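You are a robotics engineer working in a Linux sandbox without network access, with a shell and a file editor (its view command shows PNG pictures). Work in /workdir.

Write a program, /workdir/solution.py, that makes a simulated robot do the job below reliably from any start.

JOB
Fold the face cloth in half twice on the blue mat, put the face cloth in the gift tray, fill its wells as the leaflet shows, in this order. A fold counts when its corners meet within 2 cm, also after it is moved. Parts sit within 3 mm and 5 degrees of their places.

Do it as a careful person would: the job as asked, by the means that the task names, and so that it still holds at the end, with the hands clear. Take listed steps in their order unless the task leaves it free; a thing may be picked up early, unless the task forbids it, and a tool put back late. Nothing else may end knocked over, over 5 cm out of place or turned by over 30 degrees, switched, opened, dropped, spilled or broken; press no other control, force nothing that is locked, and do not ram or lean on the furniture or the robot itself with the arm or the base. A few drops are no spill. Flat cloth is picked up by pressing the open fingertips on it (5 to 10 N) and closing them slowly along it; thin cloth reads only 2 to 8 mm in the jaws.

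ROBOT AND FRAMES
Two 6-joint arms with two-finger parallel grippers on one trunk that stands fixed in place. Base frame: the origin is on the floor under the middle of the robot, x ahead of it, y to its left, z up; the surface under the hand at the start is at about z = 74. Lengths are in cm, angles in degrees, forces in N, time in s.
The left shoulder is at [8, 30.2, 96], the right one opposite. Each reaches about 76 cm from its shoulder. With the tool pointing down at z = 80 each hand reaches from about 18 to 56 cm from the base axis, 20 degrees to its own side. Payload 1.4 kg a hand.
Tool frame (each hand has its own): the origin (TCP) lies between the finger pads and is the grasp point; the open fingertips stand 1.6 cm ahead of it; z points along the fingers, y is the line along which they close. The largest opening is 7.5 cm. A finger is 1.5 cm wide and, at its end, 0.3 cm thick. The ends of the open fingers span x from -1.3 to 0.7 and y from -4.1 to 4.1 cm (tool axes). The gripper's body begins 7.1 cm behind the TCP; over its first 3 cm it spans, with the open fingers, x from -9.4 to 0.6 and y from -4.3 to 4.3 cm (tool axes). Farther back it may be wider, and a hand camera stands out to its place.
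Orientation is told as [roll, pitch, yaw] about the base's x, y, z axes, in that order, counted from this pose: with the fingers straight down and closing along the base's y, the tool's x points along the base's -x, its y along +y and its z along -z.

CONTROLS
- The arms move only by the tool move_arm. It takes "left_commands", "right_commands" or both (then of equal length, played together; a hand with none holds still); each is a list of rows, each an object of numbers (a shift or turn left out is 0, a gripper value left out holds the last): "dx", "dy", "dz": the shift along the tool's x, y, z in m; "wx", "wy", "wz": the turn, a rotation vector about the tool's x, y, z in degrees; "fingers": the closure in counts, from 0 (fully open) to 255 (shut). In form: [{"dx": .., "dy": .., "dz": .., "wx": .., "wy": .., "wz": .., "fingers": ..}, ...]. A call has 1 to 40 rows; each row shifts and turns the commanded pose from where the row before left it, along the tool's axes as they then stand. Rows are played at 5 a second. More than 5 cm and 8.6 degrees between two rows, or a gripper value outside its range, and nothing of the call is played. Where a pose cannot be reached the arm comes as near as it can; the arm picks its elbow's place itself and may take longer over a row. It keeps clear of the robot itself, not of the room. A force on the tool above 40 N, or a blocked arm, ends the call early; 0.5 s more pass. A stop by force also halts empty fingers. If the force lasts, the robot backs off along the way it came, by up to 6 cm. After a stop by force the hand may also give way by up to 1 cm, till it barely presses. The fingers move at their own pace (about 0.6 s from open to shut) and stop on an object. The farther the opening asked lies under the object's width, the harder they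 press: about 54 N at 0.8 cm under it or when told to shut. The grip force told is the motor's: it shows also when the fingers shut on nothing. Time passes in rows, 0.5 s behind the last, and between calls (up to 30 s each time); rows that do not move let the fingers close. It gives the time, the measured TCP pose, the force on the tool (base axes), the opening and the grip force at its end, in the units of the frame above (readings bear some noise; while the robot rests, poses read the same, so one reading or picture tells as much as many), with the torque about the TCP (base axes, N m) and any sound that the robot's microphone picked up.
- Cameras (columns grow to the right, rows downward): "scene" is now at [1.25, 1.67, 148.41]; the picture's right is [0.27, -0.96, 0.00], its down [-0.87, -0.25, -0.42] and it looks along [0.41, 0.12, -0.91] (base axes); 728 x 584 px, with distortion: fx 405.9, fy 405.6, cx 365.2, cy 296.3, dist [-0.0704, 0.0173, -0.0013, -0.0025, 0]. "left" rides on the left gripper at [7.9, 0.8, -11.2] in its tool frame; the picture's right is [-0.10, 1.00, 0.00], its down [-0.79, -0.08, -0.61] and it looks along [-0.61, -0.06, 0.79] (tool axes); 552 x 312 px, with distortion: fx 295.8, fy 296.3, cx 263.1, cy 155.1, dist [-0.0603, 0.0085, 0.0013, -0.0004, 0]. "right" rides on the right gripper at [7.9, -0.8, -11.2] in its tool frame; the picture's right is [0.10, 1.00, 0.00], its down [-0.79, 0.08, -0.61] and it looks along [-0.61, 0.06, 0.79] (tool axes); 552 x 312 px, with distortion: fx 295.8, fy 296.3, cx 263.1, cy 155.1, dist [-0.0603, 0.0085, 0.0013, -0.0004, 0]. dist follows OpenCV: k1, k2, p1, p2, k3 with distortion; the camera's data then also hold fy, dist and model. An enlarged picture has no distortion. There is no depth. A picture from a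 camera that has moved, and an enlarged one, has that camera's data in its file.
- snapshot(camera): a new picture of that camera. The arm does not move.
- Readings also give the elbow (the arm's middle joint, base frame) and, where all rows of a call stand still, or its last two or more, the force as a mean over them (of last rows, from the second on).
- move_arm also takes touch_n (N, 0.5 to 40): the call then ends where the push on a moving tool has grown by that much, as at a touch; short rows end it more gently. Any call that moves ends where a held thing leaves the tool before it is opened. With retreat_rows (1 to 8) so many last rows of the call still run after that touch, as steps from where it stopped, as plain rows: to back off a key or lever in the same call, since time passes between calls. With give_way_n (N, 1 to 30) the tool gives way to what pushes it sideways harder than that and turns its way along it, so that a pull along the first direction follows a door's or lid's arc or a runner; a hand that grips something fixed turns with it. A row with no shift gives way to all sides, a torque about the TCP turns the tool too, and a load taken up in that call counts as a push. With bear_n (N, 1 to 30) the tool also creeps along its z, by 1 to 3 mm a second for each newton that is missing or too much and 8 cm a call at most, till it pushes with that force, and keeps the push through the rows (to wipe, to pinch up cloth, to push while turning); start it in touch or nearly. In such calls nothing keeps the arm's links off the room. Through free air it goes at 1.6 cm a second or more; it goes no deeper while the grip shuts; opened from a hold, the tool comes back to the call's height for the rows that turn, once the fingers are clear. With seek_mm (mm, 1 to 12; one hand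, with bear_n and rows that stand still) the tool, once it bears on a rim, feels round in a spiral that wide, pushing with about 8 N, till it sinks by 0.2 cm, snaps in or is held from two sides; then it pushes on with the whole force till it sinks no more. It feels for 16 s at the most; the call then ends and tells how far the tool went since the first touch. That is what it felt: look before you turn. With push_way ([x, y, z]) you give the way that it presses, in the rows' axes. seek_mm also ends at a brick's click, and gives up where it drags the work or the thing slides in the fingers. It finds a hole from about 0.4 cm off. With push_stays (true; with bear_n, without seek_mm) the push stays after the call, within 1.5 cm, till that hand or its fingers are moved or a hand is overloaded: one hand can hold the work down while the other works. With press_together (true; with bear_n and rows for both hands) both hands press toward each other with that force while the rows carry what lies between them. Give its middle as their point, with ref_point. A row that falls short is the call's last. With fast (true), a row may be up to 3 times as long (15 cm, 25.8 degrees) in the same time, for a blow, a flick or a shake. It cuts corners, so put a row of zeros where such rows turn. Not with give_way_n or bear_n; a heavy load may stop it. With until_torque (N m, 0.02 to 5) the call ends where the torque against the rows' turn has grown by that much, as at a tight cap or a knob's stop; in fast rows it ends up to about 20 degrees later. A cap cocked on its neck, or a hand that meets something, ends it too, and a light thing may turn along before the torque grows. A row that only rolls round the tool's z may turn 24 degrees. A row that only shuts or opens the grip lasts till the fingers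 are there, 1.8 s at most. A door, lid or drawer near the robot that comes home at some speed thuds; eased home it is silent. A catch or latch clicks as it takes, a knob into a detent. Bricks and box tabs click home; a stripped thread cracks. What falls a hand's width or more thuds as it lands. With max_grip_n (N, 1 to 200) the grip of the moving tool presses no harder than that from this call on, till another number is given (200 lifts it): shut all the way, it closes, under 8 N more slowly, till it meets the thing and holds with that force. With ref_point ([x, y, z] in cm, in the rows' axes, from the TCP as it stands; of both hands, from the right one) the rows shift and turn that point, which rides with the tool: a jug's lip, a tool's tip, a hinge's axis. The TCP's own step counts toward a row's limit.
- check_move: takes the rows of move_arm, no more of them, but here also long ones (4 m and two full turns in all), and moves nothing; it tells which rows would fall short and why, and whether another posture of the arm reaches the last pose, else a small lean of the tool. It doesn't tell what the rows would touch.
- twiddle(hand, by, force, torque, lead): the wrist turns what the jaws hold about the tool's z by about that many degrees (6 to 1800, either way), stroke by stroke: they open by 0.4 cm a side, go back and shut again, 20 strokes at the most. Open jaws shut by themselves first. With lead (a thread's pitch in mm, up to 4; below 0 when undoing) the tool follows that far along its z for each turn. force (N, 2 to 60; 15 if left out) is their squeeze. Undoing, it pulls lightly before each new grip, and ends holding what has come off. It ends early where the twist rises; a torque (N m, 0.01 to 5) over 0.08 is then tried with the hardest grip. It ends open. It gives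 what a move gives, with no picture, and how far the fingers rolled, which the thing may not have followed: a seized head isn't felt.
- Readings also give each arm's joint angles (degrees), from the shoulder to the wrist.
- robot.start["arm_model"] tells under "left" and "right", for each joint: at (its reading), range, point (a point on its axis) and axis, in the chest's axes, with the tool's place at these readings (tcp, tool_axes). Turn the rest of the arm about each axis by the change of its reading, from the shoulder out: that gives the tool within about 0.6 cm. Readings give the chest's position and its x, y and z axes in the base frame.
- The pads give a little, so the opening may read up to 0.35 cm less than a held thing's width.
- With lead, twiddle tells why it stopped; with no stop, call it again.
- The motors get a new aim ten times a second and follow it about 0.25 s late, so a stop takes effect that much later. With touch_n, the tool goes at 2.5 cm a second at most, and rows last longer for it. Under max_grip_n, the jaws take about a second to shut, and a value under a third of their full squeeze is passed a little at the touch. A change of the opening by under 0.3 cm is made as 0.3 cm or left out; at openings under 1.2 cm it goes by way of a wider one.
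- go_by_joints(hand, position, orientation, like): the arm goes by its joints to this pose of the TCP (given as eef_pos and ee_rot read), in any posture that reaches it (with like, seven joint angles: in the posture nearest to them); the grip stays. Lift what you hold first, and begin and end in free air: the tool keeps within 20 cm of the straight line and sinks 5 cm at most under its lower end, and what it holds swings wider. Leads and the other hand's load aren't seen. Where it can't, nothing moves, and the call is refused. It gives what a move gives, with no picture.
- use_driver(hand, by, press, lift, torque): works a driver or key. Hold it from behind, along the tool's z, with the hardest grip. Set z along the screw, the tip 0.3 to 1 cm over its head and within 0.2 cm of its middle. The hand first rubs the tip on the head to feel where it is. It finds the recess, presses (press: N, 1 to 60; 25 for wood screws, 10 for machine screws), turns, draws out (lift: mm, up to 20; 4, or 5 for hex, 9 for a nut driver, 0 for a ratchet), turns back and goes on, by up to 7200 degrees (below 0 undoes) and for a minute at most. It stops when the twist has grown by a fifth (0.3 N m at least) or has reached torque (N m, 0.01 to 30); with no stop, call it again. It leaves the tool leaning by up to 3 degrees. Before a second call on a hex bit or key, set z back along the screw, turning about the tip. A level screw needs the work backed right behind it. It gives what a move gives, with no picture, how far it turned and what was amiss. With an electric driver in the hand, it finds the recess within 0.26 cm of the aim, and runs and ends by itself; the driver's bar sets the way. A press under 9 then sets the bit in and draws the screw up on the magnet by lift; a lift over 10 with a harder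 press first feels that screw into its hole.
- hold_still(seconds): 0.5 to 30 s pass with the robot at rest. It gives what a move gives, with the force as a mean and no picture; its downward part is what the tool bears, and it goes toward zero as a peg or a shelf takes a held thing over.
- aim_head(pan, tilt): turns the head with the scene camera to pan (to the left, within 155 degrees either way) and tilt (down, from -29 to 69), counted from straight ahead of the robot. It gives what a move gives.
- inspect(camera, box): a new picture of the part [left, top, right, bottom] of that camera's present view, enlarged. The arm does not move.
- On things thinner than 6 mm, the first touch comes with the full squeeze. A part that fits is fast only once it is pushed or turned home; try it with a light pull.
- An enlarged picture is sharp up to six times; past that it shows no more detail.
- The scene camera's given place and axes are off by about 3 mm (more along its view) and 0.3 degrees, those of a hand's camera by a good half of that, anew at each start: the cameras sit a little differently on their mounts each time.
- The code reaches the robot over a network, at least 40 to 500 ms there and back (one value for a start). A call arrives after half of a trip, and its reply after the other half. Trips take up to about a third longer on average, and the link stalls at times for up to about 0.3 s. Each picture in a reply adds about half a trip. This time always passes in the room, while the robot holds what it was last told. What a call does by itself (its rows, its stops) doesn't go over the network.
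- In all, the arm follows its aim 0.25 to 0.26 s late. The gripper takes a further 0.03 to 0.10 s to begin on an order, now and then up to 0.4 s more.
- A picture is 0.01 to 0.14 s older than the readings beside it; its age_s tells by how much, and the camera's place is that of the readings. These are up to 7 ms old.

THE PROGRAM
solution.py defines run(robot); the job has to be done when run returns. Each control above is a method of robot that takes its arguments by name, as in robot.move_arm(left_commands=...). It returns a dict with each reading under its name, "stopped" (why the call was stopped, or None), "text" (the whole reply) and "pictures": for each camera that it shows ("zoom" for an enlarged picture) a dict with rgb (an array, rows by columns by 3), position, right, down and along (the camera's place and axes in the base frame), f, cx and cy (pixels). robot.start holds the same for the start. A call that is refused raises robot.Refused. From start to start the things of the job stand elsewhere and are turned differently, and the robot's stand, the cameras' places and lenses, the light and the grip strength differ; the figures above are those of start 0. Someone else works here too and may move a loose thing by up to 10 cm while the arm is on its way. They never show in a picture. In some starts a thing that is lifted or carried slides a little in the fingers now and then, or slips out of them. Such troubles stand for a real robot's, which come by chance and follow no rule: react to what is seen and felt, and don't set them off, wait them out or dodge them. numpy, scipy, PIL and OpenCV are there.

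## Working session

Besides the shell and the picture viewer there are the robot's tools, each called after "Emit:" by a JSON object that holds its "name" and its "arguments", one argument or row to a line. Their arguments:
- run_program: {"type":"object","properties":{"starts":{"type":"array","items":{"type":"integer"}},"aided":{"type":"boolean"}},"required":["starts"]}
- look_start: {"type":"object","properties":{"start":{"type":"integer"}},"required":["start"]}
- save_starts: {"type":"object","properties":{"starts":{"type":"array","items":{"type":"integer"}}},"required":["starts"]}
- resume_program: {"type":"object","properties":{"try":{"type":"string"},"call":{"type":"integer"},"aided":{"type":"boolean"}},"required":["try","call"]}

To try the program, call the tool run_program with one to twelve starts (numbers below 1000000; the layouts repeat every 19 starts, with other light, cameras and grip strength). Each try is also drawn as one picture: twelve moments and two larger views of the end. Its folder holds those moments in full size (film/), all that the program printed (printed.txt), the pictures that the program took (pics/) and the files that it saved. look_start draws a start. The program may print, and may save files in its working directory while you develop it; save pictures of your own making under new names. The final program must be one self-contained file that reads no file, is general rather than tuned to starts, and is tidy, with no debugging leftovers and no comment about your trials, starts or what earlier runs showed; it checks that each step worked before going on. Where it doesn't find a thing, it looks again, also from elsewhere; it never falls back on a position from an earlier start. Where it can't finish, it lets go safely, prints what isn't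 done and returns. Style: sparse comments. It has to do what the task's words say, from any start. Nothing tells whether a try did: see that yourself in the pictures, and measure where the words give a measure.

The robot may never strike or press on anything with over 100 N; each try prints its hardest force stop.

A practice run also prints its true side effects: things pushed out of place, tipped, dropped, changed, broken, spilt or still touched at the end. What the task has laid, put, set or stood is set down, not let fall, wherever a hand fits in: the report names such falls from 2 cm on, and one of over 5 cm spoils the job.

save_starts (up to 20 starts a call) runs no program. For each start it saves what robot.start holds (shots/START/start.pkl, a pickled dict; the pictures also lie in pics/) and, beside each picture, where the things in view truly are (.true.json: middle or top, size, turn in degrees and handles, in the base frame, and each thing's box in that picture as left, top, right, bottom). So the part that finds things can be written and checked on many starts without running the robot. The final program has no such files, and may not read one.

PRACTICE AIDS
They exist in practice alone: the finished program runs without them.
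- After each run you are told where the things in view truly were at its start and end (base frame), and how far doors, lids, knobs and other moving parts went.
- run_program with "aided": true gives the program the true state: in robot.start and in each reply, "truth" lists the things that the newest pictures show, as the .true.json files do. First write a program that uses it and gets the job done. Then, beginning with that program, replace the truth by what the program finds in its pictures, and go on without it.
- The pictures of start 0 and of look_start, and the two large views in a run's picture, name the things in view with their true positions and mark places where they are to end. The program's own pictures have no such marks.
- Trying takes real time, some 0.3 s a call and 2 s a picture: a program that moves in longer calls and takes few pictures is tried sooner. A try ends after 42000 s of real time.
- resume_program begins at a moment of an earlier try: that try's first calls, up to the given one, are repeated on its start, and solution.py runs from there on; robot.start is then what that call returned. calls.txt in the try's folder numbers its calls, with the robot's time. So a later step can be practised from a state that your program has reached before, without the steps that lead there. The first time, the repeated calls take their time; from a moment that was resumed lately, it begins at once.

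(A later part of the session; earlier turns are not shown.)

```bash
cd /workdir; cat src/d_wood.py src/e_colour.py src/g_clothsee.py src/h_room.py
```

```text
MAT_Z = 74.0


def rectangle(half, centre=(0, 0)):
    return np.array([[-1, -1], [1, -1], [1, 1], [-1, 1]]) * np.array(half, float) + centre


def circle(radius, centre=(0, 0), n=24):
    a = np.linspace(0, 2 * np.pi, n, endpoint=False)
    return np.c_[np.cos(a), np.sin(a)] * radius + centre


def along(polygon, gap=0.6):
    """Points on an anticlockwise polygon's sides, with the outward normals."""
    points, normals = [], []
    for a, b in zip(polygon, np.roll(polygon, -1, 0)):
        n = max(1, int(dist(a, b) / gap))
        points.append(a + (b - a) * ((np.arange(n) + 0.5) / n)[:, None])
        normals.append(np.tile(unit([b[1] - a[1], a[0] - b[0]]), (n, 1)))
    return np.vstack(points), np.vstack(normals)


def outside_by(polygon, points):
    """How far points lie outside an anticlockwise convex polygon; below zero within."""
    sides = np.roll(polygon, -1, 0) - polygon
    sides = sides / np.maximum(np.linalg.norm(sides, axis=1), 1e-9)[:, None]
    d = np.asarray(points, float)[..., None, :2] - polygon
    return (d[..., 0] * sides[:, 1] - d[..., 1] * sides[:, 0]).max(-1)


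def sample(image, px):
    px = np.asarray(px, np.float32)
    flat = px.reshape(-1, px.shape[-2], 2)
    out = cv2.remap(image, flat[..., 0], flat[..., 1], cv2.INTER_LINEAR, borderMode=cv2.BORDER_REPLICATE)
    return out.reshape(px.shape[:-1] + image.shape[2:])


class Wooden:
    """A wooden thing on the mat, known by the edges where its wood ends."""

    def __init__(self, pose):
        self.pose = np.array(pose, float)

    def world(self, points, pose=None):
        x, y, yaw = self.pose if pose is None else pose
        return np.asarray(points, float) @ turn(UP, yaw).T + [x, y, MAT_Z]

    def local(self, points):
        return (np.asarray(points, float) - [*self.pose[:2], MAT_Z]) @ turn(UP, self.pose[2])

    def footprint(self):
        return self.world(np.c_[self.OUTLINE, np.zeros(4)])[:, :2]

    def box(self):
        return np.vstack([self.world(np.c_[self.OUTLINE, np.full(4, z)]) for z in (0, self.HEIGHT)])

    def edges(self, eye):
        """The edges seen from eye, in own axes, each with the way out of the wood."""
        p, n = along(self.OUTLINE, self.GAP)
        return np.c_[p, np.full(len(p), self.HEIGHT)], np.c_[n, np.zeros(len(n))]

    def tone(self, view, blur):
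        """A picture in which this wood is lighter than what borders on it."""
        r, b = view.rgb[..., 0].astype(np.float32), view.rgb[..., 2].astype(np.float32)
        return cv2.GaussianBlur(r - self.BLUE * b, (0, 0), blur) / (cv2.GaussianBlur(r + b, (0, 0), 4 + 2 * blur) + 40)


class Board(Wooden):
    OUTLINE, HEIGHT, GAP, BLUE = rectangle((9.5, 13.5)), 0.9, 0.4, 0.3


class Tray(Wooden):
    """x points from the cloth's compartment to the wells."""
    OUTLINE, HEIGHT, GAP, BLUE = rectangle((16.5, 10.0)), 2.8, 0.8, 1.0
    FLOOR, FOAM = 0.5, 1.6
    COMPARTMENT = np.array([-6.5, 0.0, FLOOR])
    INLAY = rectangle((6.2, 9.4), (9.7, 0))
    WELLS = {'tin': circle(2.45, (12.73, 0.15)), 'fizzer': circle(2.05, (12.73, -6.2)),
             'bottle': circle(1.75, (12.73, 6.2)), 'brush': rectangle((1.45, 3.75), (6.56, -4.7)),
             'soap': rectangle((1.35, 3.35), (6.56, 4.78))}

    def well(self, name):
        return self.world(at(self.WELLS[name].mean(0), self.FLOOR))

    def solids(self):
        walls = [rectangle((16.5, 0.3), (0, 9.7 * s)) for s in (-1, 1)] + [rectangle((0.3, 10), (u, 0)) for u in (-16.2, 3.2, 16.2)]
        parts = [at(wall, self.HEIGHT) for wall in walls] + [at(self.INLAY, self.FOAM), at(self.OUTLINE, self.FLOOR)]
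        return [self.world(part) for part in parts]

    def edges(self, eye):
        def through(points, z):
            return eye[:2] + (points[:, :2] - eye[:2]) * (z - eye[2]) / (points[:, 2:] - eye[2])
        p, n = super().edges(eye)
        facing = ((eye - p) * n).sum(1) > 0.2 * eye[2]
        found = [(p, n), (p[facing] * [1, 1, 0], n[facing])]
        for hole, low, high, sign in [(w, self.FLOOR, self.FOAM, 1) for w in self.WELLS.values()] + [
                (self.INLAY, self.FOAM, self.HEIGHT, -1)]:
            p, n = along(hole)
            for z, other in ((low, high), (high, low)):
                q = np.c_[p, np.full(len(p), z)]
                seen = outside_by(hole, through(q, other)) < -0.03
                if sign > 0:
                    seen &= outside_by(self.INLAY, through(q, self.HEIGHT)) < -0.15
                found.append((q[seen], np.c_[sign * n, np.zeros(len(n))][seen]))
        return np.vstack([f[0] for f in found]), np.vstack([f[1] for f in found])


def edge_normals(view, points, outward):
    px = view.project(points)
    t = view.project(points + 0.01 * np.cross(UP, outward)) - px
    n = np.c_[-t[:, 1], t[:, 0]] / np.maximum(np.linalg.norm(t, axis=1), 1e-9)[:, None]
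    return px, n


def edge_hits(view, image, points, outward, reach, hidden=None):
    """Where the wood truly ends near each edge point: pixels, normals, and which were found."""
    px, n = edge_normals(view, points, outward)
    s = np.arange(-reach - 1, reach + 1.01, 0.5)
    fall = -np.gradient(sample(image, px[:, None] + n[:, None] * s[:, None]), axis=1)
    k = (fall * (1 - 0.3 * (s / s[-1]) ** 2))[:, 1:-1].argmax(1) + 1
    a, b, c = (fall[np.arange(len(k)), k + i] for i in (-1, 0, 1))
    shift = 0.5 * (a - c) / np.minimum(a - 2 * b + c, -1e-9)
    hit = px + n * (s[k] + 0.5 * np.clip(shift, -1, 1))[:, None]
    seen = view.holds(points, 4)
    if hidden is not None:
        seen &= sample(hidden, px[None])[0] == 0
    return hit, n, seen & (b > 0.011) & (abs(shift) < 1), seen


def contrast(image, px, n, gap):
    return np.clip(sample(image, px - gap * n) - sample(image, px + gap * n), -0.12, 0.12)


def search_wooden(view, kind):
    """The best pose for such a thing anywhere on the table."""
    cell, low = 0.5, np.array([5.0, -55.0])
    x, y = np.meshgrid(low[0] + cell * np.arange(160), low[1] + cell * np.arange(300), indexing='ij')
    model = kind([0, 0, 0])
    plan = sample(model.tone(view, 0.8), view.project(np.stack([x, y, np.full_like(x, MAT_Z + kind.HEIGHT / 2)], -1)))
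    p, n = model.edges(np.array([0, 0, 1e3]))
    slopes = [np.clip(-4 * np.gradient(cv2.GaussianBlur(plan, (0, 0), 1), axis=a), -0.15, 0.15) for a in (0, 1)]
    found = []
    for yaw in range(-90, 90, 3):
        R = turn(UP, yaw)
        cells = np.round((p @ R.T)[:, :2] / cell).astype(int) + 42
        score = 0
        for a in (0, 1):
            kernel = np.zeros((85, 85), np.float32)
            np.add.at(kernel, tuple(cells.T), (n @ R.T)[:, a])
            score = score + cv2.filter2D(slopes[a], -1, kernel, borderType=cv2.BORDER_CONSTANT)
        i = np.unravel_index(score.argmax(), score.shape)
        found.append((float(score[i]), x[i], y[i], yaw))
    tries = [kind([px, py, yaw + flip]) for _, px, py, yaw in sorted(found)[-4:] for flip in (0, 180)]
    return max(tries, key=lambda thing: fit_wooden(view, thing, (5, 4, 3, 2)))


def fit_wooden(view, thing, reaches):
    """Moves the thing onto its edges in the picture; gives the share of them that was found."""
    image, x = thing.tone(view, 0.8), np.r_[thing.pose, 1.0]
    for reach in reaches:
        p, n = thing.edges(thing.local(view.pos))
        hit, normal, ok, _ = edge_hits(view, image, thing.world(p * x[3]), n @ turn(UP, x[2]).T, reach)
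        if ok.sum() < 20:
            return 0.0

        def misses(x):
            off = view.project(thing.world(p[ok] * x[3], x[:3])) - hit[ok]
            return np.r_[(off * normal[ok]).sum(1), 300 * (x[3] - 1)]
        x = least_squares(misses, x, loss='soft_l1' if reach > 3 else 'cauchy', max_nfev=30).x
        thing.pose = x[:3]
    return (abs(misses(x)) < 1.5).sum() / len(p)


def place_camera(view, thing, hidden, spread, prior):
    """The turn and shift of a camera that lays the thing's edges on its picture, with their covariance."""
    p, n = thing.edges(thing.local(view.pos))
    p, n = thing.world(p), n @ turn(UP, thing.pose[2]).T
    keep = view.holds(p, -30)
    p, n = p[keep], n[keep]
    if len(p) < 40:
        return None
    soft, sharp = thing.tone(view, 2.0), thing.tone(view, 0.8)
    normal = edge_normals(view, p, n)[1]
    steps = np.arange(-spread, spread + 0.01, 1.25)
    turns = np.stack(np.meshgrid(steps, steps, steps), -1).reshape(-1, 3)
    px = view.project((p - view.pos) @ from_rotvec(turns) + view.pos)
    gain = contrast(soft, px, normal, 4) * (sample(hidden, px) == 0)
    x = np.r_[turns[gain.sum(1).argmax()], 0, 0, 0]
    for reach in (12, 8, 5, 3, 2):
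        hit, normal, ok, seen = edge_hits(view.shifted(x), sharp, p, n, reach, hidden)
        if ok.sum() < 30:
            return None

        def misses(x):
            return np.r_[((view.shifted(x).project(p[ok]) - hit[ok]) * normal[ok]).sum(1), x / prior]
        fit = least_squares(misses, x, loss='cauchy', f_scale=max(0.7, reach / 4), max_nfev=25)
        x = fit.x
    good = abs(fit.fun[:-6]) < 1.2
    return x, np.linalg.inv(fit.jac.T @ fit.jac + 1e-6 * np.eye(6)), good.sum(), good.sum() / seen.sum()


def cover(view, solids, grow=0):
    """A mask of what these convex solids hide in the picture."""
    mask = np.zeros((view.h, view.w), np.uint8)
    for solid in solids:
        px = np.clip(view.project(solid), -2000, 3000)
        cv2.fillConvexPoly(mask, cv2.convexHull(np.round(px * 8).astype(np.int32)), 1, shift=3)
    return cv2.dilate(mask, np.ones((2 * grow + 1,) * 2, np.uint8)) if grow else mask


# Colours as log ratios to the mat's, with the range of their shading and the tolerance of their hue.
PALETTE = {
    'mat': ((0.0, 0.0, 0.0), (-0.7, 0.15), 0.06),
    'cream': ((0.74, 0.5, 0.24), (-0.75, 0.1), 0.06),
    'white': ((0.85, 0.66, 0.47), (-0.2, 0.3), 0.05),
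    'wood': ((0.66, 0.3, -0.1), (-0.3, 0.15), 0.07),
    'brown': ((0.3, -0.12, -0.6), (-0.8, 0.2), 0.08),
    'amber': ((0.3, -0.7, -1.7), (-0.6, 0.3), 0.25),
    'cyan': ((0.2, 0.5, 0.5), (-0.9, 0.25), 0.09),
    'purple': ((0.55, 0.1, 0.35), (-1.0, 0.2), 0.1),
    'black': ((-0.5, -0.66, -0.8), (-1.0, 0.3), 0.1),
}
COLOURS = list(PALETTE)


def mat_colour(view, area):
    """The colour of the bluest large part of that area of the picture."""
    px = cv2.blur(view.rgb, (5, 5))[area > 0].astype(float)
    blue = np.log((px[:, 2] + 10) / (px[:, 0] + 10))
    lo, hi = np.percentile(blue, (70, 92))
    return np.median(px[(blue >= lo) & (blue <= hi)], 0)


def exposed_like(view, mat):
    """The mat's colour at this picture's exposure."""
    px = cv2.blur(view.rgb, (5, 5))[::3, ::3].reshape(-1, 3).astype(float) + 1
    gain = px[:, 0] / mat[0]
    off = np.abs(np.log(px / np.minimum(gain[:, None] * mat + 1, 256))).max(1)
    same = (off < 0.07) & (px[:, 0] < 240) & (px[:, 0] > 30)
    return mat * np.percentile(gain[same], 60) if same.mean() > 0.02 else mat * 125 / mat[0]


def colour_shares(view, mat):
    """For each pixel, how likely each colour of the palette is."""
    levels = np.log(np.arange(48) * 255 / 47 + 8).astype(np.float32)
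    table = np.stack(np.meshgrid(levels, levels, levels, indexing='ij'), -1).reshape(-1, 3)
    mat, likely = exposed_like(view, mat), []
    for ratio, (dark, light), tolerance in PALETTE.values():
        cost = np.inf
        for shade in np.linspace(dark, light, 7):
            d = table - np.log(np.minimum(mat * np.exp(np.add(ratio, shade)), 255) + 8).astype(np.float32)
            level = d.mean(1)
            cost = np.minimum(cost, (((d - level[:, None]) ** 2).sum(1)) / tolerance ** 2 + (level / 0.15) ** 2)
        likely.append((1 + cost / 4) ** -3)
    likely = np.stack(likely, -1)
    likely /= 0.5 * (likely.max(1) + likely.sum(1))[:, None] + 0.004
    index = np.round(cv2.GaussianBlur(view.rgb, (0, 0), 0.8) * (47 / 255)).astype(int) @ [48 * 48, 48, 1]
    return dict(zip(COLOURS, np.moveaxis(likely[index], -1, 0).copy()))


CLOTH_SIDE = 27.6
CLOTH_TOP = MAT_Z + 0.6


def cloth_and_mat(view, mat):
    """For each pixel, how likely it shows cloth, and the mat; in deep shade the two differ by hue alone."""
    shares = colour_shares(view, mat)
    rgb = cv2.GaussianBlur(view.rgb, (0, 0), 1.2) + 4.0
    warmth = np.log(rgb[..., 0] / rgb[..., 1] * mat[1] / mat[0])
    shade = rgb[..., 1] < 0.75 * exposed_like(view, mat)[1]
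    cloth = shares['cream'] + shares['purple'] + shares['white'] + 0.5 * shares['wood']
    return np.maximum(cloth, shade & (warmth > 0.16)), np.maximum(shares['mat'], shade & (warmth < 0.07))


def cloth_mask(view, mat, area):
    """The largest patch of cloth within that area of the picture."""
    cloth = cloth_and_mat(view, mat)[0]
    mask = ndi.binary_opening((cloth > 0.4) & (area > 0)).astype(np.uint8)
    slit = cv2.getStructuringElement(cv2.MORPH_ELLIPSE, (1 + 2 * int(0.7 * view.f[0] / (view.pos[2] - MAT_Z)),) * 2)
    patches, count = ndi.label(cv2.morphologyEx(mask, cv2.MORPH_CLOSE, slit))
    if not count:
        return np.zeros_like(area)
    best = 1 + ndi.sum(cloth, patches, np.arange(1, count + 1)).argmax()
    return ndi.binary_fill_holes(patches == best).astype(np.uint8)


def outline_of(view, mask, levels=(CLOTH_TOP,), gap=0.2):
    """The outline, anticlockwise and evenly spaced, of a slab that fills the mask on each of these levels."""
    rows, cols = np.nonzero(mask[::4, ::4])
    if len(rows) < 20:
        return np.zeros((0, 2))
    seen = view.on_level(4 * np.c_[cols, rows], levels[0])[:, :2]
    cell, low = 0.08, seen.min(0) - 2
    x, y = np.meshgrid(*(np.arange(a, min(b, a + 60), cell) for a, b in zip(low, seen.max(0) + 2)))
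    plan = np.min([sample(mask * 255, view.project(at(np.dstack([x, y]), z))) for z in levels], 0)
    contours = cv2.findContours((plan > 127).astype(np.uint8), cv2.RETR_EXTERNAL, cv2.CHAIN_APPROX_NONE)[0]
    if not contours or max(map(len, contours)) < 60:
        return np.zeros((0, 2))
    points = ndi.gaussian_filter1d(low + cell * max(contours, key=len)[:, 0], 1, axis=0, mode='wrap')
    if cv2.contourArea(points.astype(np.float32), True) < 0:
        points = points[::-1]
    run = np.r_[0, np.cumsum(np.linalg.norm(np.diff(points, axis=0), axis=1))]
    return np.stack([np.interp(np.arange(0, run[-1], gap), run, c) for c in points.T], -1)


def edge_offsets(view, cloth, mat, ends, out, z, span=3.0):
    """How far out from the line between these ends the cloth meets the mat, at each end; None where too little shows."""
    runs, steps = np.linspace(0.03, 0.97, 48), np.arange(-span, span, 0.05)
    px = view.project(at(ends[0] + runs[:, None, None] * (ends[1] - ends[0]) + steps[:, None] * out[:2], z))
    inside, outside = (ndi.uniform_filter1d(sample(share.astype(np.float32), px), 12, axis=1) for share in (cloth, mat))
    score = np.minimum(inside[:, :-16], outside[:, 16:]) + 0.2 * (inside[:, :-16] - inside[:, 16:] - abs(inside[:, 8:-8] - 0.5))
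    seen = score.max(1) > 0.65
    runs, offsets = runs[seen], steps[8:-8][score.argmax(1)][seen]
    if len(runs) < 12 or np.ptp(runs) < 0.4:
        return None
    return least_squares(lambda x: x[0] + (x[1] - x[0]) * runs - offsets, [np.median(offsets)] * 2, loss='cauchy', f_scale=0.15).x


def fit_line(points):
    """A point on the best line, its direction (as the points run), and the points' scatter."""
    mean = points.mean(0)
    _, s, vt = np.linalg.svd(points - mean, full_matrices=False)
    return mean, vt[0] * np.sign(vt[0] @ (points[-1] - points[0])), s[1] / np.sqrt(len(points))


def crossing(one, other):
    return one[0] + one[1] * np.linalg.lstsq(np.c_[one[1], -other[1]], other[0] - one[0], rcond=None)[0][0]


class Corner:
    """A corner of an outline: its place, the headings of its two sides, and how far it is from a crisp right angle."""

    def __init__(self, outline, i, reach=17):
        ring = np.roll(outline, -i, 0)
        ahead, behind = fit_line(ring[2:reach]), fit_line(ring[-2:-reach:-1])
        self.p, self.run = crossing(ahead, behind), 0.2 * i
        self.ahead, self.behind = heading(ahead[1]), heading(behind[1])
        self.angle = (self.behind - self.ahead) % 360
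        self.blunt = np.linalg.norm(ring[np.arange(-4, 5)] - self.p, axis=1).min()
        self.flaw = abs(self.angle - 88) / 30 + self.blunt / 0.3 + (ahead[2] + behind[2]) / 0.15


def corners_of(outline):
    if len(outline) < 60:
        return []
    before, after = outline - np.roll(outline, 8, 0), np.roll(outline, -8, 0) - outline
    bend = np.degrees(np.arctan2(before[:, 0] * after[:, 1] - before[:, 1] * after[:, 0], (before * after).sum(1)))
    peaks = np.nonzero((bend > 45) & (bend == ndi.maximum_filter1d(bend, 13, mode='wrap')))[0]
    return sorted((Corner(outline, i) for i in peaks), key=lambda c: c.flaw)


def quad_of(outline, ahead):
    """The near right, far right, far left and near left corners of a nearly square-cornered outline, or None."""
    if len(outline) < 100:
        return None
    ahead += wrap(cv2.minAreaRect(outline.astype(np.float32))[2] - ahead, 90)
    sides = []
    for out in ahead + np.array([-90, 0, 90, 180]):
        depth, across = outline @ way(out)[:2], outline @ way(out + 90)[:2]
        middle = abs(across - (across.max() + across.min()) / 2) < 0.38 * np.ptp(across)
        side = middle & (depth > (depth.max() + depth.min()) / 2)
        if side.sum() < 10:
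            return None
        sides.append(fit_line(outline[side]))
    if max(side[2] for side in sides) > 0.8:
        return None
    return np.array([crossing(sides[k - 1], sides[k]) for k in range(4)])


FINGERTIP = np.array([-0.1, 0.0, 1.6])
CAMERA = np.array([7.9, 0.0, -11.2])
# Along a finger: z, the least and the greatest x, and the thickness.
FINGER = np.array([[-7.2, -9.0, 0.7, 2.6], [-4.3, -7.0, 0.7, 2.6], [-1.2, -2.6, 0.5, 0.8], [1.65, -0.6, 0.35, 0.35]])


def finger_solids(opening):
    """The two fingers and the gripper's body in tool axes, each as the corners of a convex solid."""
    finger = np.vstack([grid((low, high), (opening / 2, opening / 2 + thick), [z]) for z, low, high, thick in FINGER])
    return [finger, finger * [1, -1, 1], grid((-9.4, 0.8), (-4.4, 4.4), (-6.3, -8.0))]


def finger_points(opening):
    levels = np.array([1.65, 0.8, 0, -1.2, -2.3, -3.3, -4.3, -5.7, -7.2])
    slices = zip(levels, *(np.interp(levels, FINGER[:, 0], FINGER[:, k]) for k in (1, 2, 3)))
    finger = np.vstack([grid(np.linspace(low, high, 2 + int((high - low) / 1.6)), (opening / 2, opening / 2 + thick), [z])
                        for z, low, high, thick in slices])
    return np.vstack([finger, finger * [1, -1, 1]])


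def hand_balls():
    """The rest of the hand as rows of x, y, z and radius."""
    body = grid(np.linspace(-8.2, -0.6, 5), np.linspace(-3.1, 3.1, 4), [-8.3], [1.6])
    return np.vstack([body, [[-4.4, 0, -12.5, 5.0], [-4.4, 0, -16.6, 4.5], [4.0, 0, -12.5, 2.0], [8.0, 0, -11.8, 2.4]]])


def outline_round(points):
    flat = np.asarray(points, np.float32)[:, :2].copy()
    return cv2.approxPolyDP(cv2.convexHull(flat), 0.08, True)[:, 0].astype(float)


class Room:
    """What stands on and round the table, as upright prisms."""
    BALLS = hand_balls()

    def __init__(self):
        self.prisms = {}
        self.put('stand', [at(rectangle((20, 42), (-3.5, 0)), 89.5)])

    def put(self, name, solids):
        self.prisms[name] = [(outline_round(solid), solid[:, 2].max()) for solid in solids]

    def gap(self, points, radii=0.0, but=(), far=4.0):
        """How far, up to far, each set of points or balls is from the nearest thing."""
        gaps, radii = np.full(points.shape[:-1], far), np.broadcast_to(radii, points.shape[:-1])
        for name, prisms in self.prisms.items():
            for outline, top in prisms if name not in but else ():
                reach = (radii + far)[..., None]
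                near = ((points < at(outline.max(0), top) + reach) & (points > at(outline.min(0), 0) - reach)).all(-1)
                apart = np.maximum(outside_by(outline, points[near]), points[near][:, 2] - top) - radii[near]
                gaps[near] = np.minimum(gaps[near], apart)
        return gaps.min(-1)

    def clearance(self, hand, p, R, opening, but=(), load=None):
        """The gap between the arm, with the tool at each of these poses, and the things."""
        def placed(points):
            return points @ R.swapaxes(-1, -2) + p[..., None, :]
        _, _, elbow, knuckle, _, _ = hand.kin.chain(p, R)[1]
        arm = np.stack([knuckle, 0.75 * knuckle + 0.25 * elbow, 0.5 * (knuckle + elbow)], -2)
        balls = np.concatenate([placed(self.BALLS[:, :3]), arm], -2)
        radii = np.r_[self.BALLS[:, 3], 5.0, 4.5, 4.5]
        fingers = finger_points(opening)
        gaps = [self.gap(balls, radii, but) - 0.4, self.gap(placed(fingers), 0.0, but),
                (balls[..., 2] - radii).min(-1) - MAT_Z - 0.4, placed(fingers[fingers[:, 2] < -3])[..., 2].min(-1) - MAT_Z]
        return np.min(gaps + ([] if load is None else [self.gap(placed(load), 0.0, but)]), 0)

    def ease(self, hand, p, R, opening, but=(), load=None):
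        """The lesser of that gap and the room left in the joints, at six degrees to the cm."""
        ease = np.atleast_1d(hand.margin(p, R) / 6)
        p, R, fit = p.reshape(-1, 3), R.reshape(-1, 3, 3), ease.reshape(-1)
        reached = np.nonzero(fit > 0)[0]
        for some in np.array_split(reached, 1 + len(reached) // 500) if len(reached) else ():
            fit[some] = np.minimum(fit[some], self.clearance(hand, p[some], R[some], opening, but, load))
        return fit.reshape(ease.shape)
```

```bash
cd /workdir; cat src/i_worker.py src/j_cloth.py
```

```text
class Worker(Body):
    """The robot at the table: what it has seen there, and its ways between the things."""
    PARKED = {'left': (102, 33, 99, 0, 0, 0), 'right': (-35, 24, 98, 0, 0, 0)}
    GAZE = (24, 58)

    def __init__(self, robot):
        super().__init__(robot)
        self.room = Room()
        self.view = self.mat = self.mat_front = self.back = self.tray = self.board = None
        self.goods, self.found = make_goods(), {}

    def raised(self, hand, pose, z):
        """That pose, lifted to at least z and drawn in as far as the arm needs for it."""
        polar = hand.kin.polar(*pose)
        if polar[2] >= z:
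            return pose
        x = grid(np.arange(0, 12, 1.5), np.arange(0, 31, 10))
        x = x[np.argsort(x[:, 0] + x[:, 1] / 5)]
        polar[2] = z
        p, R = hand.kin.pose(polar - x[:, :1] * [0, 1, 0, 0, 0, 0] - x[:, 1:] * [0, 0, 0, 0, 0, 1])
        best = np.minimum(hand.margin(p, R), 2.5).argmax()
        return p[best], R[best]

    def route(self, hand, p, R, but=()):
        """Up, round and down to this pose, just high enough to clear everything."""
        hand.resync()
        for z in np.arange(MAT_Z + 4, MAT_Z + 27, 1.5):
            start, goal = self.raised(hand, hand.aim, z), self.raised(hand, (p, R), z)
            places, axes = hand.kin.arc(start, goal, 48)
            load = None if hand.load is None else hand.load.points
            gaps = self.room.clearance(hand, places, axes, hand.opening, but, load)
            if gaps.min() > 1.5 or gaps.min() > min(gaps[0], gaps[-1]) - 0.2 and z > MAT_Z + 12:
                break
        count = 1 + int(max(dist(start[0], goal[0]) / 12, np.linalg.norm(to_rotvec(start[1].T @ goal[1])) / 24,
                            abs(hand.kin.polar(*start)[3] - hand.kin.polar(*goal)[3]) / 24))
        path = [start] * (start is not hand.aim) + list(zip(*hand.kin.arc(start, goal, count)))
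        return path + [(p, R)] * int(goal[0][2] > p[2] + 0.01)

    def travel(self, hand, p, R, but=(), **options):
        return self.move({hand: self.route(hand, p, R, but)}, **options)

    def park(self, *hands):
        paths = {hand: self.route(hand, *hand.kin.pose(self.PARKED[hand.name])) for hand in hands or self.hands
                 if dist(hand.p, hand.kin.pose(self.PARKED[hand.name])[0]) > 3}
        if paths:
            length = max(map(len, paths.values()))
            self.move({hand: path + path[-1:] * (length - len(path)) for hand, path in paths.items()})

    def look(self, gaze=GAZE):
        self.robot.aim_head(pan=gaze[0], tilt=gaze[1])
        self.view = self.snap()
        self.mat = mat_colour(self.view, cover(self.view, [at(rectangle((18, 35), (42, 20)), MAT_Z)]))
        strip = grid(np.arange(20.5, 40, 0.25), np.arange(-5, 45, 1.0), [MAT_Z]).reshape(-1, 50, 3)
        blue = sample(colour_shares(self.view, self.mat)['mat'], self.view.project(strip)).mean(1)
        self.mat_front = strip[np.argmax(blue > 0.6 * blue.max()), 0, 0]

    def find_wooden(self, kind, known=None):
        known_copy = copy.copy(known)
        for thing in [known_copy] * (known is not None) + [None]:
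            thing = thing or search_wooden(self.snap(), kind)
            if fit_wooden(self.zoom(self.view, thing.box(), 10), thing, (10, 6, 4, 3, 2)) > (0.45 if thing is not known_copy else 0.6):
                return thing
        raise Mishap('the %s is not to be seen' % kind.__name__.lower())

    def find_tray(self):
        self.tray = self.find_wooden(Tray, self.tray)
        self.room.put('tray', self.tray.solids())
        self.back = max(59.0, self.tray.box()[:, 0].max() + 2)
        self.room.put('leaflet', [at(rectangle((15, 45), (self.back + 15 + step / 3, 10)), MAT_Z + step + 6) for step in (0, 6, 12, 18, 24)])

    def find_board(self):
        self.board = self.find_wooden(Board, self.board)
        self.room.put('board', [self.board.box()])

    def find_goods(self):
        view = self.zoom(self.view, [[16, 24, 74], [58, 24, 80], [16, 76, 74], [58, 76, 80]])
        sight = Sight(view, self.mat, at(self.board.pose, MAT_Z))
        for good in self.goods:
            found = seek_good(sight, good, self.board, lambda p: (p[:, 0] > 12) & (p[:, 0] < 58) & (p[:, 1] < 82) & (p[:, 1] > 24))[0]
            self.found[good.name] = found
            self.room.put(good.name, [found.solid()])

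    def fingers_in(self, view, hand, more=()):
        return cover(view, [solid @ hand.R.T + hand.p for solid in finger_solids(hand.opening)] + list(more), 5)

    def arms_in(self, view):
        """A mask of the arms in a picture of the scene camera."""
        cube, solids = grid((-1, 1), (-1, 1), (-1, 1)), []
        for hand in self.hands:
            joints = hand.kin.chain(hand.p, hand.R)[1][1:5]
            solids += [np.vstack([a + 4.5 * cube, b + 4.5 * cube]) for a, b in zip(joints, joints[1:])]
            parts = finger_solids(hand.opening) + [CAMERA + 2 * cube, hand.kin.wrist + UP * 3 + 4.5 * cube]
            solids += [part @ hand.R.T + hand.p for part in parts]
        return cover(view, [solid for solid in solids if ((solid - view.pos) @ view.R[:, 2]).min() > 3], 2)

    def sight_tray(self, hand, view, hidden):
        """Puts a hand camera's picture in its true place by the tray in it; None if the tray is not where it was."""
        spread = 2.5 if len(hand.looks) > 1 else 7.5
        placed = place_camera(view, self.tray, hidden, spread, np.array([0.8 * spread] * 3 + [0.27 * spread] * 3))
        if placed is None or placed[2] < 60 or placed[3] < 0.55:
            return None
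        return view.shifted(placed[0]), placed[1]

    def view_tray(self, hand):
        """Looks at the tray with the wrist turned three ways, and more if a look fails."""
        x = grid(np.arange(-180, 180, 15), np.arange(-10, 41, 10), (-20, 0, 20), (22, 26, 30, 34), (2, 8))
        R = grip_axes(*x[:, :3].T)
        gaze = R @ unit([-0.55, 0, 0.84])
        p = self.tray.world(x[:, 4:] * [1, 0, 0]) - gaze * x[:, 3:4] - R @ CAMERA
        fit = np.nonzero((p[:, 2] > MAT_Z + 9) & (self.room.ease(hand, p, R, 7.5) > 1.9))[0]
        roll = hand.kin.chain(p[fit], R[fit])[0][:, 5]
        cost = x[fit, 3] / 8 + 3 * gaze[fit, 2] + abs(x[fit, 2]) / 60 - x[fit, 4] / 12
        for tried, wanted in enumerate((-70, 0, 70, 35, -35)):
            if len(hand.looks) >= 3 or tried - len(hand.looks) > 1 or not len(fit):
                break
            best = fit[np.argmin(cost + abs(roll - wanted) / 20)]
            self.travel(hand, p[best], R[best])
            view = self.snap(hand)
            placed = self.sight_tray(hand, view, self.fingers_in(view, hand))
            if placed:
                hand.learn(*placed)
        self.park(hand)

    def calibrate(self):
        """Learns both arms' errors; looks taken while the tray was moved are thrown away."""
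        for hand in self.hands:
            for _ in range(3):
                before = self.tray.box()
                self.view_tray(hand)
                self.find_tray()
                if dist(before, self.tray.box()).max() < 0.4 and len(hand.looks) > 1:
                    break
                hand.fault, hand.looks = np.zeros(18), []
            else:
                raise Mishap('the %s camera does not make out the tray' % hand.name)


class Pinch:
    """A pinch on the cloth's edge: the inner finger stands on the cloth, the outer one slides in from beside it."""

    def __init__(self, hand, edge, inward, flip, lean, tip, depth, outside=0.9):
        self.hand, self.inward, self.flip, self.lean, self.tip, self.depth = hand, inward, flip, lean, tip, depth
        self.R = tipped(inward + 90 * flip, lean, inward, tip)
        self.opening = (depth + outside) / np.cos(np.radians(tip))
        self.start = at(edge, MAT_Z + 0.1) - way(inward) * outside

    def place(self, opening):
        outer = self.start + way(self.inward) * (self.opening - opening) * np.cos(np.radians(self.tip))
        return outer - self.R @ (FINGERTIP + [0, self.flip * opening / 2, 0])

    def ease(self, room, shifts=np.zeros((1, 3))):
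        """How well it can be done, with the cloth shifted by each of these."""
        axes = np.broadcast_to(self.R, (len(shifts), 3, 3))
        return np.min([room.ease(self.hand, self.place(opening) + shifts + UP * lift, axes, opening)
                       for opening, lift in ((self.opening, 0), (0.4, 4))], 0)


class Folder:
    """Spreads the cloth, folds it twice and puts it in the tray."""
    INSET, DEPTH, PRESS = 2.0, 3.2, 7.0
    SKEW, DRAG, SIDE, FLAP, CREASE = 0.9, 4.0, -1, 2.4, 13.15
    STRIPE, END_FLAP, END_LAST, END_OVER = 10.7, 0.0, -25, 0
    END_DEPTH, END_INSET, END_TIP, END_PRESS, END_SHIFT = 2.8, 4.5, 4.0, 9.0, 0.6
    STACK_SIDE, STACK_AT, STACK_TURN, STACK_DEPTH, STACK_TIP, STACK_PRESS, CARRY_TIP = 2, 0.5, 0, 6.0, 10.0, 9.0, 25.0

    def __init__(self, worker):
        self.worker, self.room = worker, worker.room
        self.ahead = 0.0

    def outline(self, round_about=None, levels=(CLOTH_TOP,), in_tray=False):
        """The cloth's outline, from an enlarged picture of that area or of where it is found."""
        w = self.worker

        def mask(view, area):
            hidden = cover(view, [w.board.box()] + [w.tray.box()] * (not in_tray) + [f.solid() for f in w.found.values()], 2)
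            return cloth_mask(view, w.mat, cover(view, [at(area, MAT_Z)]) & ~(hidden | w.arms_in(view)) & 1)
        if round_about is None:
            view = w.snap()
            table = rectangle(((w.back - w.mat_front) / 2, 55), ((w.back + w.mat_front) / 2, 15))
            round_about = outline_of(view, mask(view, table))
            if not len(round_about):
                raise Mishap('the cloth is not to be seen')
        low, high = round_about[:, :2].min(0) - 3, round_about[:, :2].max(0) + 3
        low[0] = max(low[0], w.mat_front + 0.3)
        area = rectangle((high - low) / 2, (high + low) / 2)
        view = w.zoom(w.view, at(area, MAT_Z + 1))
        return outline_of(view, mask(view, area), levels)

    def pinch(self, pinch, press):
        w, hand = self.worker, pinch.hand
        w.jaws([hand], pinch.opening)
        above = pinch.place(pinch.opening)
        w.travel(hand, above + UP * 4, pinch.R)
        w.go(hand, above + UP * 1.3)
        w.settle([hand])
        push = dict(bear_n=press, push_way=(pinch.R.T @ -UP).tolist())
        w.stay(hand, 7, may_stop=True, **dict(push, bear_n=3.0))
        w.stay(hand, 7, may_stop=True, **push)
        shift = hand.p - above
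        hand.aim = hand.p, hand.R
        openings = np.r_[np.linspace(pinch.opening, 0, 9)[1:], 0, 0]
        lagging = np.r_[pinch.opening, openings[:-1]]
        w.move({hand: [(pinch.place(a) + shift, hand.R, b) for a, b in zip(openings, lagging)]}, **push)
        w.go(hand, hand.p + UP * 1.5)
        if hand.opening < 0.15:
            raise Mishap('the %s fingers did not catch the cloth' % hand.name)

    def corner_pinches(self, right, left):
        """For each hand, the ways to pinch its corner by the edge that runs to the other one."""
        w = self.worker
        return [[Pinch(hand, corner.p + way(yaw)[:2] * self.INSET, yaw - 90 * hand.side, hand.side, lean, 0.0, self.DEPTH)
                 for lean in leans]
                for hand, corner, yaw, leans in ((w.right, right, right.ahead, (20, 30, 10, 38)), (w.left, left, left.behind, (10, 0, 20, 30)))]

    def plan_hold(self, outline):
        """Pinches for two corners of one edge, or else a shift that the cloth needs first."""
        w = self.worker
        shifts = at(grid(np.arange(-10, 11, 2), np.arange(-10, 11, 2)), 0)
        rim = at(outline[::8], MAT_Z) + shifts[:, None]
        gaps = np.minimum(self.room.gap(rim, far=5.0), rim[..., 0].min(1) - w.mat_front + 1)
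        cost = np.linalg.norm(shifts, axis=1) / 8 - np.minimum(gaps, 4) / 2
        corners = [corner for corner in corners_of(outline) if corner.flaw < 2.2]
        pairs = [(a, b) for a in corners for b in corners if a is not b and a.flaw + b.flaw < 3.3
                 and 23 < (b.run - a.run) % (0.2 * len(outline)) < 33 and a.p[1] < b.p[1]]
        still, plans = len(shifts) // 2, []
        for pair in sorted(pairs, key=lambda pair: pair[0].flaw + pair[1].flaw)[:3]:
            ways = self.corner_pinches(*pair)
            ease = np.array([[pinch.ease(self.room, shifts) for pinch in some] for some in ways])
            if ease[..., still].max(1).min() > 0.5:
                return [some[np.minimum(e[:, still], 1.0).argmax()] for some, e in zip(ways, ease)], None, None
            total = cost - 2 * np.minimum(ease.max(1).min(0), 1.8)
            plans.append((total.min(), total.argmin(), pair[ease[..., still].max(1).argmin()].p))
        if plans:
            _, best, near = min(plans, key=lambda plan: plan[0])
        else:
            best, near = cost.argmin(), outline[self.room.gap(at(outline, MAT_Z)[:, None]).argmin()]
        return None, shifts[best], near

    def tug(self, outline, near, shift):
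        """Drags the cloth by a pinch a little way in from that point."""
        w = self.worker
        inward = unit(outline.mean(0) - near)
        spot = at(near + 7.5 * inward, MAT_Z + 1.2)
        x = grid(heading(inward) + np.array([0, 180, 25, -25, 155, 205]), (0, 15, 30))
        R = grip_axes(*x.T)
        p = spot - R @ FINGERTIP
        ease = np.array([np.minimum(self.room.ease(hand, p, R, 6.0), self.room.ease(hand, p + shift, R, 6.0)) for hand in w.hands])
        side, best = np.unravel_index(np.minimum(ease, 1.5).argmax(), ease.shape)
        hand, p, R = w.hands[side], p[best], R[best]
        w.jaws([hand], 6.0)
        w.travel(hand, p + UP * 6, R)
        w.go(hand, p + UP * 0.6, touch_n=14, may_stop=True)
        push = dict(bear_n=5.0, push_way=(R.T @ -UP).tolist())
        w.stay(hand, 8, **push)
        w.jaws([hand], 0)
        start = hand.p + UP * 1.0
        w.move({hand: [(start, R), (start + shift, R)]}, step=1.5)
        w.jaws([hand], 5.0)
        w.go(hand, hand.p + UP * 7)
        w.park(hand)

    def take_corners(self):
        for _ in range(4):
            outline = self.outline()
            pinches, shift, near = self.plan_hold(outline)
            if pinches:
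                for pinch in pinches:
                    self.pinch(pinch, self.PRESS)
                return pinches
            self.tug(outline, near, shift)
        raise Mishap('two corners of the cloth could not be got at')

    def held_pose(self, hand, origin, ahead, stage, lean):
        """The tool at a stage (run, height) of laying the cloth out from the middle of its near edge."""
        R = tipped(ahead - 90 * hand.side, lean, ahead, 25.0)
        tips = at(origin, MAT_Z + stage[1]) + way(ahead) * stage[0] + way(ahead + 90) * hand.side * (CLOTH_SIDE / 2 - self.INSET)
        return tips - R @ FINGERTIP, R

    def plan_spread(self, pinches):
        """Where to lay the cloth out: the middle of its near edge, its heading, and each hand's lean."""
        w = self.worker
        x = grid(np.arange(max(27, w.mat_front + 4.5), 39, 1.5), np.arange(-2, 38, 0.75), np.arange(-18, 19, 6))
        rim = along(rectangle((8.5, CLOTH_SIDE / 2), (8.5, 0)), 1.5)[0]
        rim = at(x[:, None, :2], MAT_Z) + at(rim, 0) @ turn(UP, x[:, 2]).swapaxes(1, 2)
        gaps = np.minimum(self.room.gap(rim, far=5.0), rim[..., 0].min(1) - w.mat_front + 1)
        x, gaps = (a[gaps > min(1.5, gaps.max() - 0.5)] for a in (x, gaps))
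        leans, stages = np.array([10, 20, 30]), ((-self.DRAG, 28.5), (15.5, 10), (self.DEPTH, 2))
        ease = np.array([[np.min([self.room.ease(pinch.hand, *self.held_pose(pinch.hand, x[:, :2], x[:, 2], stage, lean), 0.4)
                                  for stage in stages], 0).clip(max=1.8) - abs(lean - pinch.lean) / 40 for lean in leans]
                         for pinch in pinches])
        second = [self.room.ease(w.left, at(x[:, :2], MAT_Z + 3.2) + way(x[:, 2]) * self.END_INSET + way(x[:, 2] + 90) * side,
                                 grip_axes(x[:, 2], 0, tip), 3.5) for side, tip in ((-13, 0), (12, -25))]
        best = (np.min([*ease.max(1), *second], 0) + np.minimum(gaps, 3.5) / 2 - abs(x[:, 2]) / 60 - x[:, 0] / 60).argmax()
        return x[best, :2], x[best, 2], {pinch.hand: leans[e[:, best].argmax()] for pinch, e in zip(pinches, ease)}

    def fold_once(self):
        """Hangs the cloth by two corners, lays over half of it down, and brings those corners back onto the other two."""
        w = self.worker
        origin, ahead, leans = self.plan_spread(self.take_corners())
        hang = CLOTH_SIDE - self.DEPTH

        def carry(stages, **options):
            w.move({hand: [self.held_pose(hand, origin, ahead, stage, lean) for stage in stages] for hand, lean in leans.items()}, **options)
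        w.move({hand: [(hand.p + UP * 5, hand.R)] for hand in leans}, step=2.5)
        w.settle(w.hands, 0.3, 1)
        carry([(2, 17)] + [(-self.DRAG, hang + 4)] * 4, step=2.5)
        self.hung()
        carry([(1 - self.DRAG, hang + 1.5), (3.5, hang - 2.5), (15.5, hang - 14.5)], step=1.5)
        corners = self.laid_corners(origin, ahead)
        self.ahead = ahead = heading(corners[1] - corners[0]) - 90
        origin, ahead = self.rolled(corners.mean(0), ahead, self.SKEW * np.array([-1, 1]))
        carry([(12, 10), (7, 6), (self.FLAP + 0.4, 2.6)], step=1.5)
        w.settle(w.hands, 0.2, 2)
        for _ in range(2):
            misses = self.crease_misses(corners)
            if misses is None or abs(misses).max() < 0.45:
                break
            origin, ahead = self.rolled(origin, ahead, -0.8 * misses.clip(-1.5, 1.5))
            carry([(self.FLAP + 0.4, 2.6)])
            w.settle(w.hands, 0.15, 2)
        carry([(self.FLAP, 1.7)])
        self.let_go(w.hands, ahead + 180)

    def rolled(self, origin, ahead, shifts):
        """The top layer's edge after the crease has rolled so that its right and left corner go ahead by these."""
        skew = (shifts[1] - shifts[0]) / 2
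        return origin + (way(ahead) * shifts.mean() + way(ahead + 90) * skew)[:2], ahead - np.degrees(2 * skew / CLOTH_SIDE)

    def crease_misses(self, corners):
        """How far the two held corners would come to lie ahead of their places, told by the stripe on the top layer."""
        w, out = self.worker, way(self.ahead)
        view = w.zoom(w.view, [at(corners, MAT_Z) + out * run for run in (-3, 17)])
        shares = colour_shares(view, w.mat)
        stripe = edge_offsets(view, shares['cream'] + shares['white'], shares['purple'], corners + out[:2] * self.STRIPE, out, MAT_Z + 2)
        if stripe is not None:
            return stripe - self.SKEW * np.array([-1, 1])

    def hung(self):
        pass

    def laid_corners(self, origin, ahead):
        """The right and the left corner that lie on the mat."""
        area = origin + rectangle((5, 15), (2, 0)) @ turn(UP, ahead)[:2, :2].T
        found = [corner for corner in corners_of(self.outline(area)) if corner.flaw < 3]
        ends = [origin + way(ahead + 90 * side)[:2] * CLOTH_SIDE / 2 for side in (-1, 1)]
        corners = np.array([min((corner.p for corner in found), key=lambda p: dist(p, end), default=origin) for end in ends])
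        if dist(corners, ends).max() > 5 or abs(dist(*corners) - CLOTH_SIDE) > 1.3:
            raise Mishap('the cloth did not lie out flat')
        return corners

    def way_out(self, pose, toward):
        """Out over a held edge, so that it falls that way, and up."""
        p, R = pose
        return [(p + way(toward) * 2.5 + UP * 3.5, turn(way(toward - 90), 8) @ R), (p + way(toward) * 3 + UP * 7.5, turn(way(toward - 90), 25) @ R)]

    def let_go(self, hands, toward, width=3.0):
        w = self.worker
        w.jaws(hands, width)
        w.move({hand: self.way_out(hand.aim, toward) for hand in hands}, step=2)
        w.park(*hands)

    def quad(self, layers):
        quad = quad_of(self.outline(levels=(CLOTH_TOP, CLOTH_TOP + 0.8 * (layers - 1))), self.ahead)
        if quad is None:
            raise Mishap('the folded cloth does not lie square')
        return quad

    def plan_second(self, quad, side):
        """The pinch and the path that bring the end on that side over onto the other one, and how well they fit."""
        yaw = last_yaw = heading(quad[2] - quad[1]) - 90
        start, goal = (quad[j] + unit(quad[k] - quad[j]) * (self.CREASE + 0.3 - self.END_INSET) for k, j in ((3, 2), (0, 1))[::side])
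        goal = goal + way(yaw)[:2] * self.END_SHIFT
        across, span, plans = unit(at(goal - start, 0)), dist(start, goal), []
        r, last = span / 2 - self.END_DEPTH, self.END_LAST
        stages = [(span / 2 + run, height, tip) for run, height, tip in (
            (-0.72 * r, 0.45 * r, 0), (0, 0.9 * r, 0.4 * last), (0.62 * r, max(0.68 * r, 5), last), (r + self.END_OVER, 4, last), (r - 0.4 - self.END_FLAP, 4, last), (r - self.END_FLAP, 3, last))]
        for hand, lean in product(self.worker.hands, (0, 10, 20, 30, -10)):
            pinch = Pinch(hand, start, yaw - 90 * side, side, lean, self.END_TIP, self.END_DEPTH)
            axes = [tipped(yaw + wrap(last_yaw - yaw) * run / span, lean, heading(across), tip) for run, _, tip in stages]
            path = [(at(start, MAT_Z + height) + across * run - R @ FINGERTIP, R) for (run, height, _), R in zip(stages, axes)]
            poses = path + self.way_out(path[-1], heading(across))
            ease = min(pinch.ease(self.room)[0], self.room.ease(hand, *map(np.array, zip(*poses)), 3.0).min())
            plans.append((min(ease, 1.0) - abs(lean) / 100, pinch, path))
        return max(plans, key=lambda plan: plan[0])

    def fold_twice(self):
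        w = self.worker
        _, pinch, path = self.plan_second(self.quad(2), self.SIDE)
        hand = pinch.hand
        self.pinch(pinch, self.END_PRESS)
        w.move({hand: path[:-1]}, step=1.5)
        w.settle([hand], 0.2, 2)
        w.move({hand: path[-1:]})
        self.let_go([hand], heading(path[-1][0] - path[0][0]), max(3.0, self.END_DEPTH))

    def to_tray(self):
        """Lifts the folded cloth by one side and drags it down into the tray."""
        w, quad = self.worker, np.roll(self.quad(4), -self.STACK_SIDE, 0)
        edge, inward = quad[0] + (quad[1] - quad[0]) * self.STACK_AT, heading(quad[1] - quad[0]) + 90 + self.STACK_TURN
        middle, plans = quad.mean(0) - edge, []
        hang = ((quad - edge) @ way(inward)[:2]).max() - self.STACK_DEPTH

        def path(pinch, edge, inward, floor, stages):
            axes = [tipped(inward + 90 * pinch.flip, pinch.lean, inward, tip) for _, _, tip in stages]
            return [(at(edge, floor + height) + way(inward) * (self.STACK_DEPTH + run) - R @ FINGERTIP, R)
                    for (run, height, _), R in zip(stages, axes)]
        tip = self.CARRY_TIP
        lift = [(2, 4.5, tip), (hang - 3, hang + 1, tip), (hang - 2, hang + 7.5, tip)]
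        lay = [(hang, hang + 7, tip), (hang, hang + 1.5, tip), (hang - 3.5, hang - 1.5, tip), (2, 4.5, tip), (0, 2.2, tip)]
        for hand, flip, lean, quarter in product(w.hands, (1, -1), (0, 15, 30), (0, 90, 180, 270, None)):
            pinch = Pinch(hand, edge, inward, flip, lean, self.STACK_TIP, self.STACK_DEPTH)
            last = w.tray.pose[2] + (quarter or 0) + self.STACK_TURN
            goal = w.tray.world(Tray.COMPARTMENT) - turn(UP, last - inward) @ at(middle, 0)
            if quarter is None:
                last, goal = inward, at(edge + way(inward)[:2] * 2, MAT_Z)
            up, down = path(pinch, edge, inward, MAT_Z, lift), path(pinch, goal, last, goal[2], lay)
            ease = min(pinch.ease(self.room)[0], self.room.ease(hand, *map(np.array, zip(*up + down + self.way_out(down[-1], last + 180))), 0.8).min())
            plans.append((min(ease, 1.0) - lean / 100 - abs(wrap(last - inward)) / 600 - 0.5 * (quarter is None), pinch, up, down, last))
        self.score, pinch, up, down, last = max(plans, key=lambda plan: plan[0])
        hand = pinch.hand
        self.pinch(pinch, self.STACK_PRESS)
        w.move({hand: up}, step=1.5)
        w.settle([hand], 0.3, 1)
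        self.hung()
        w.move({hand: list(zip(*hand.kin.arc(up[-1], down[0], 4))) + down[:1] * 3}, step=2.5)
        w.move({hand: down[1:]}, step=1.5)
        self.hung()
        self.let_go([hand], last + 180, 5.0)
```

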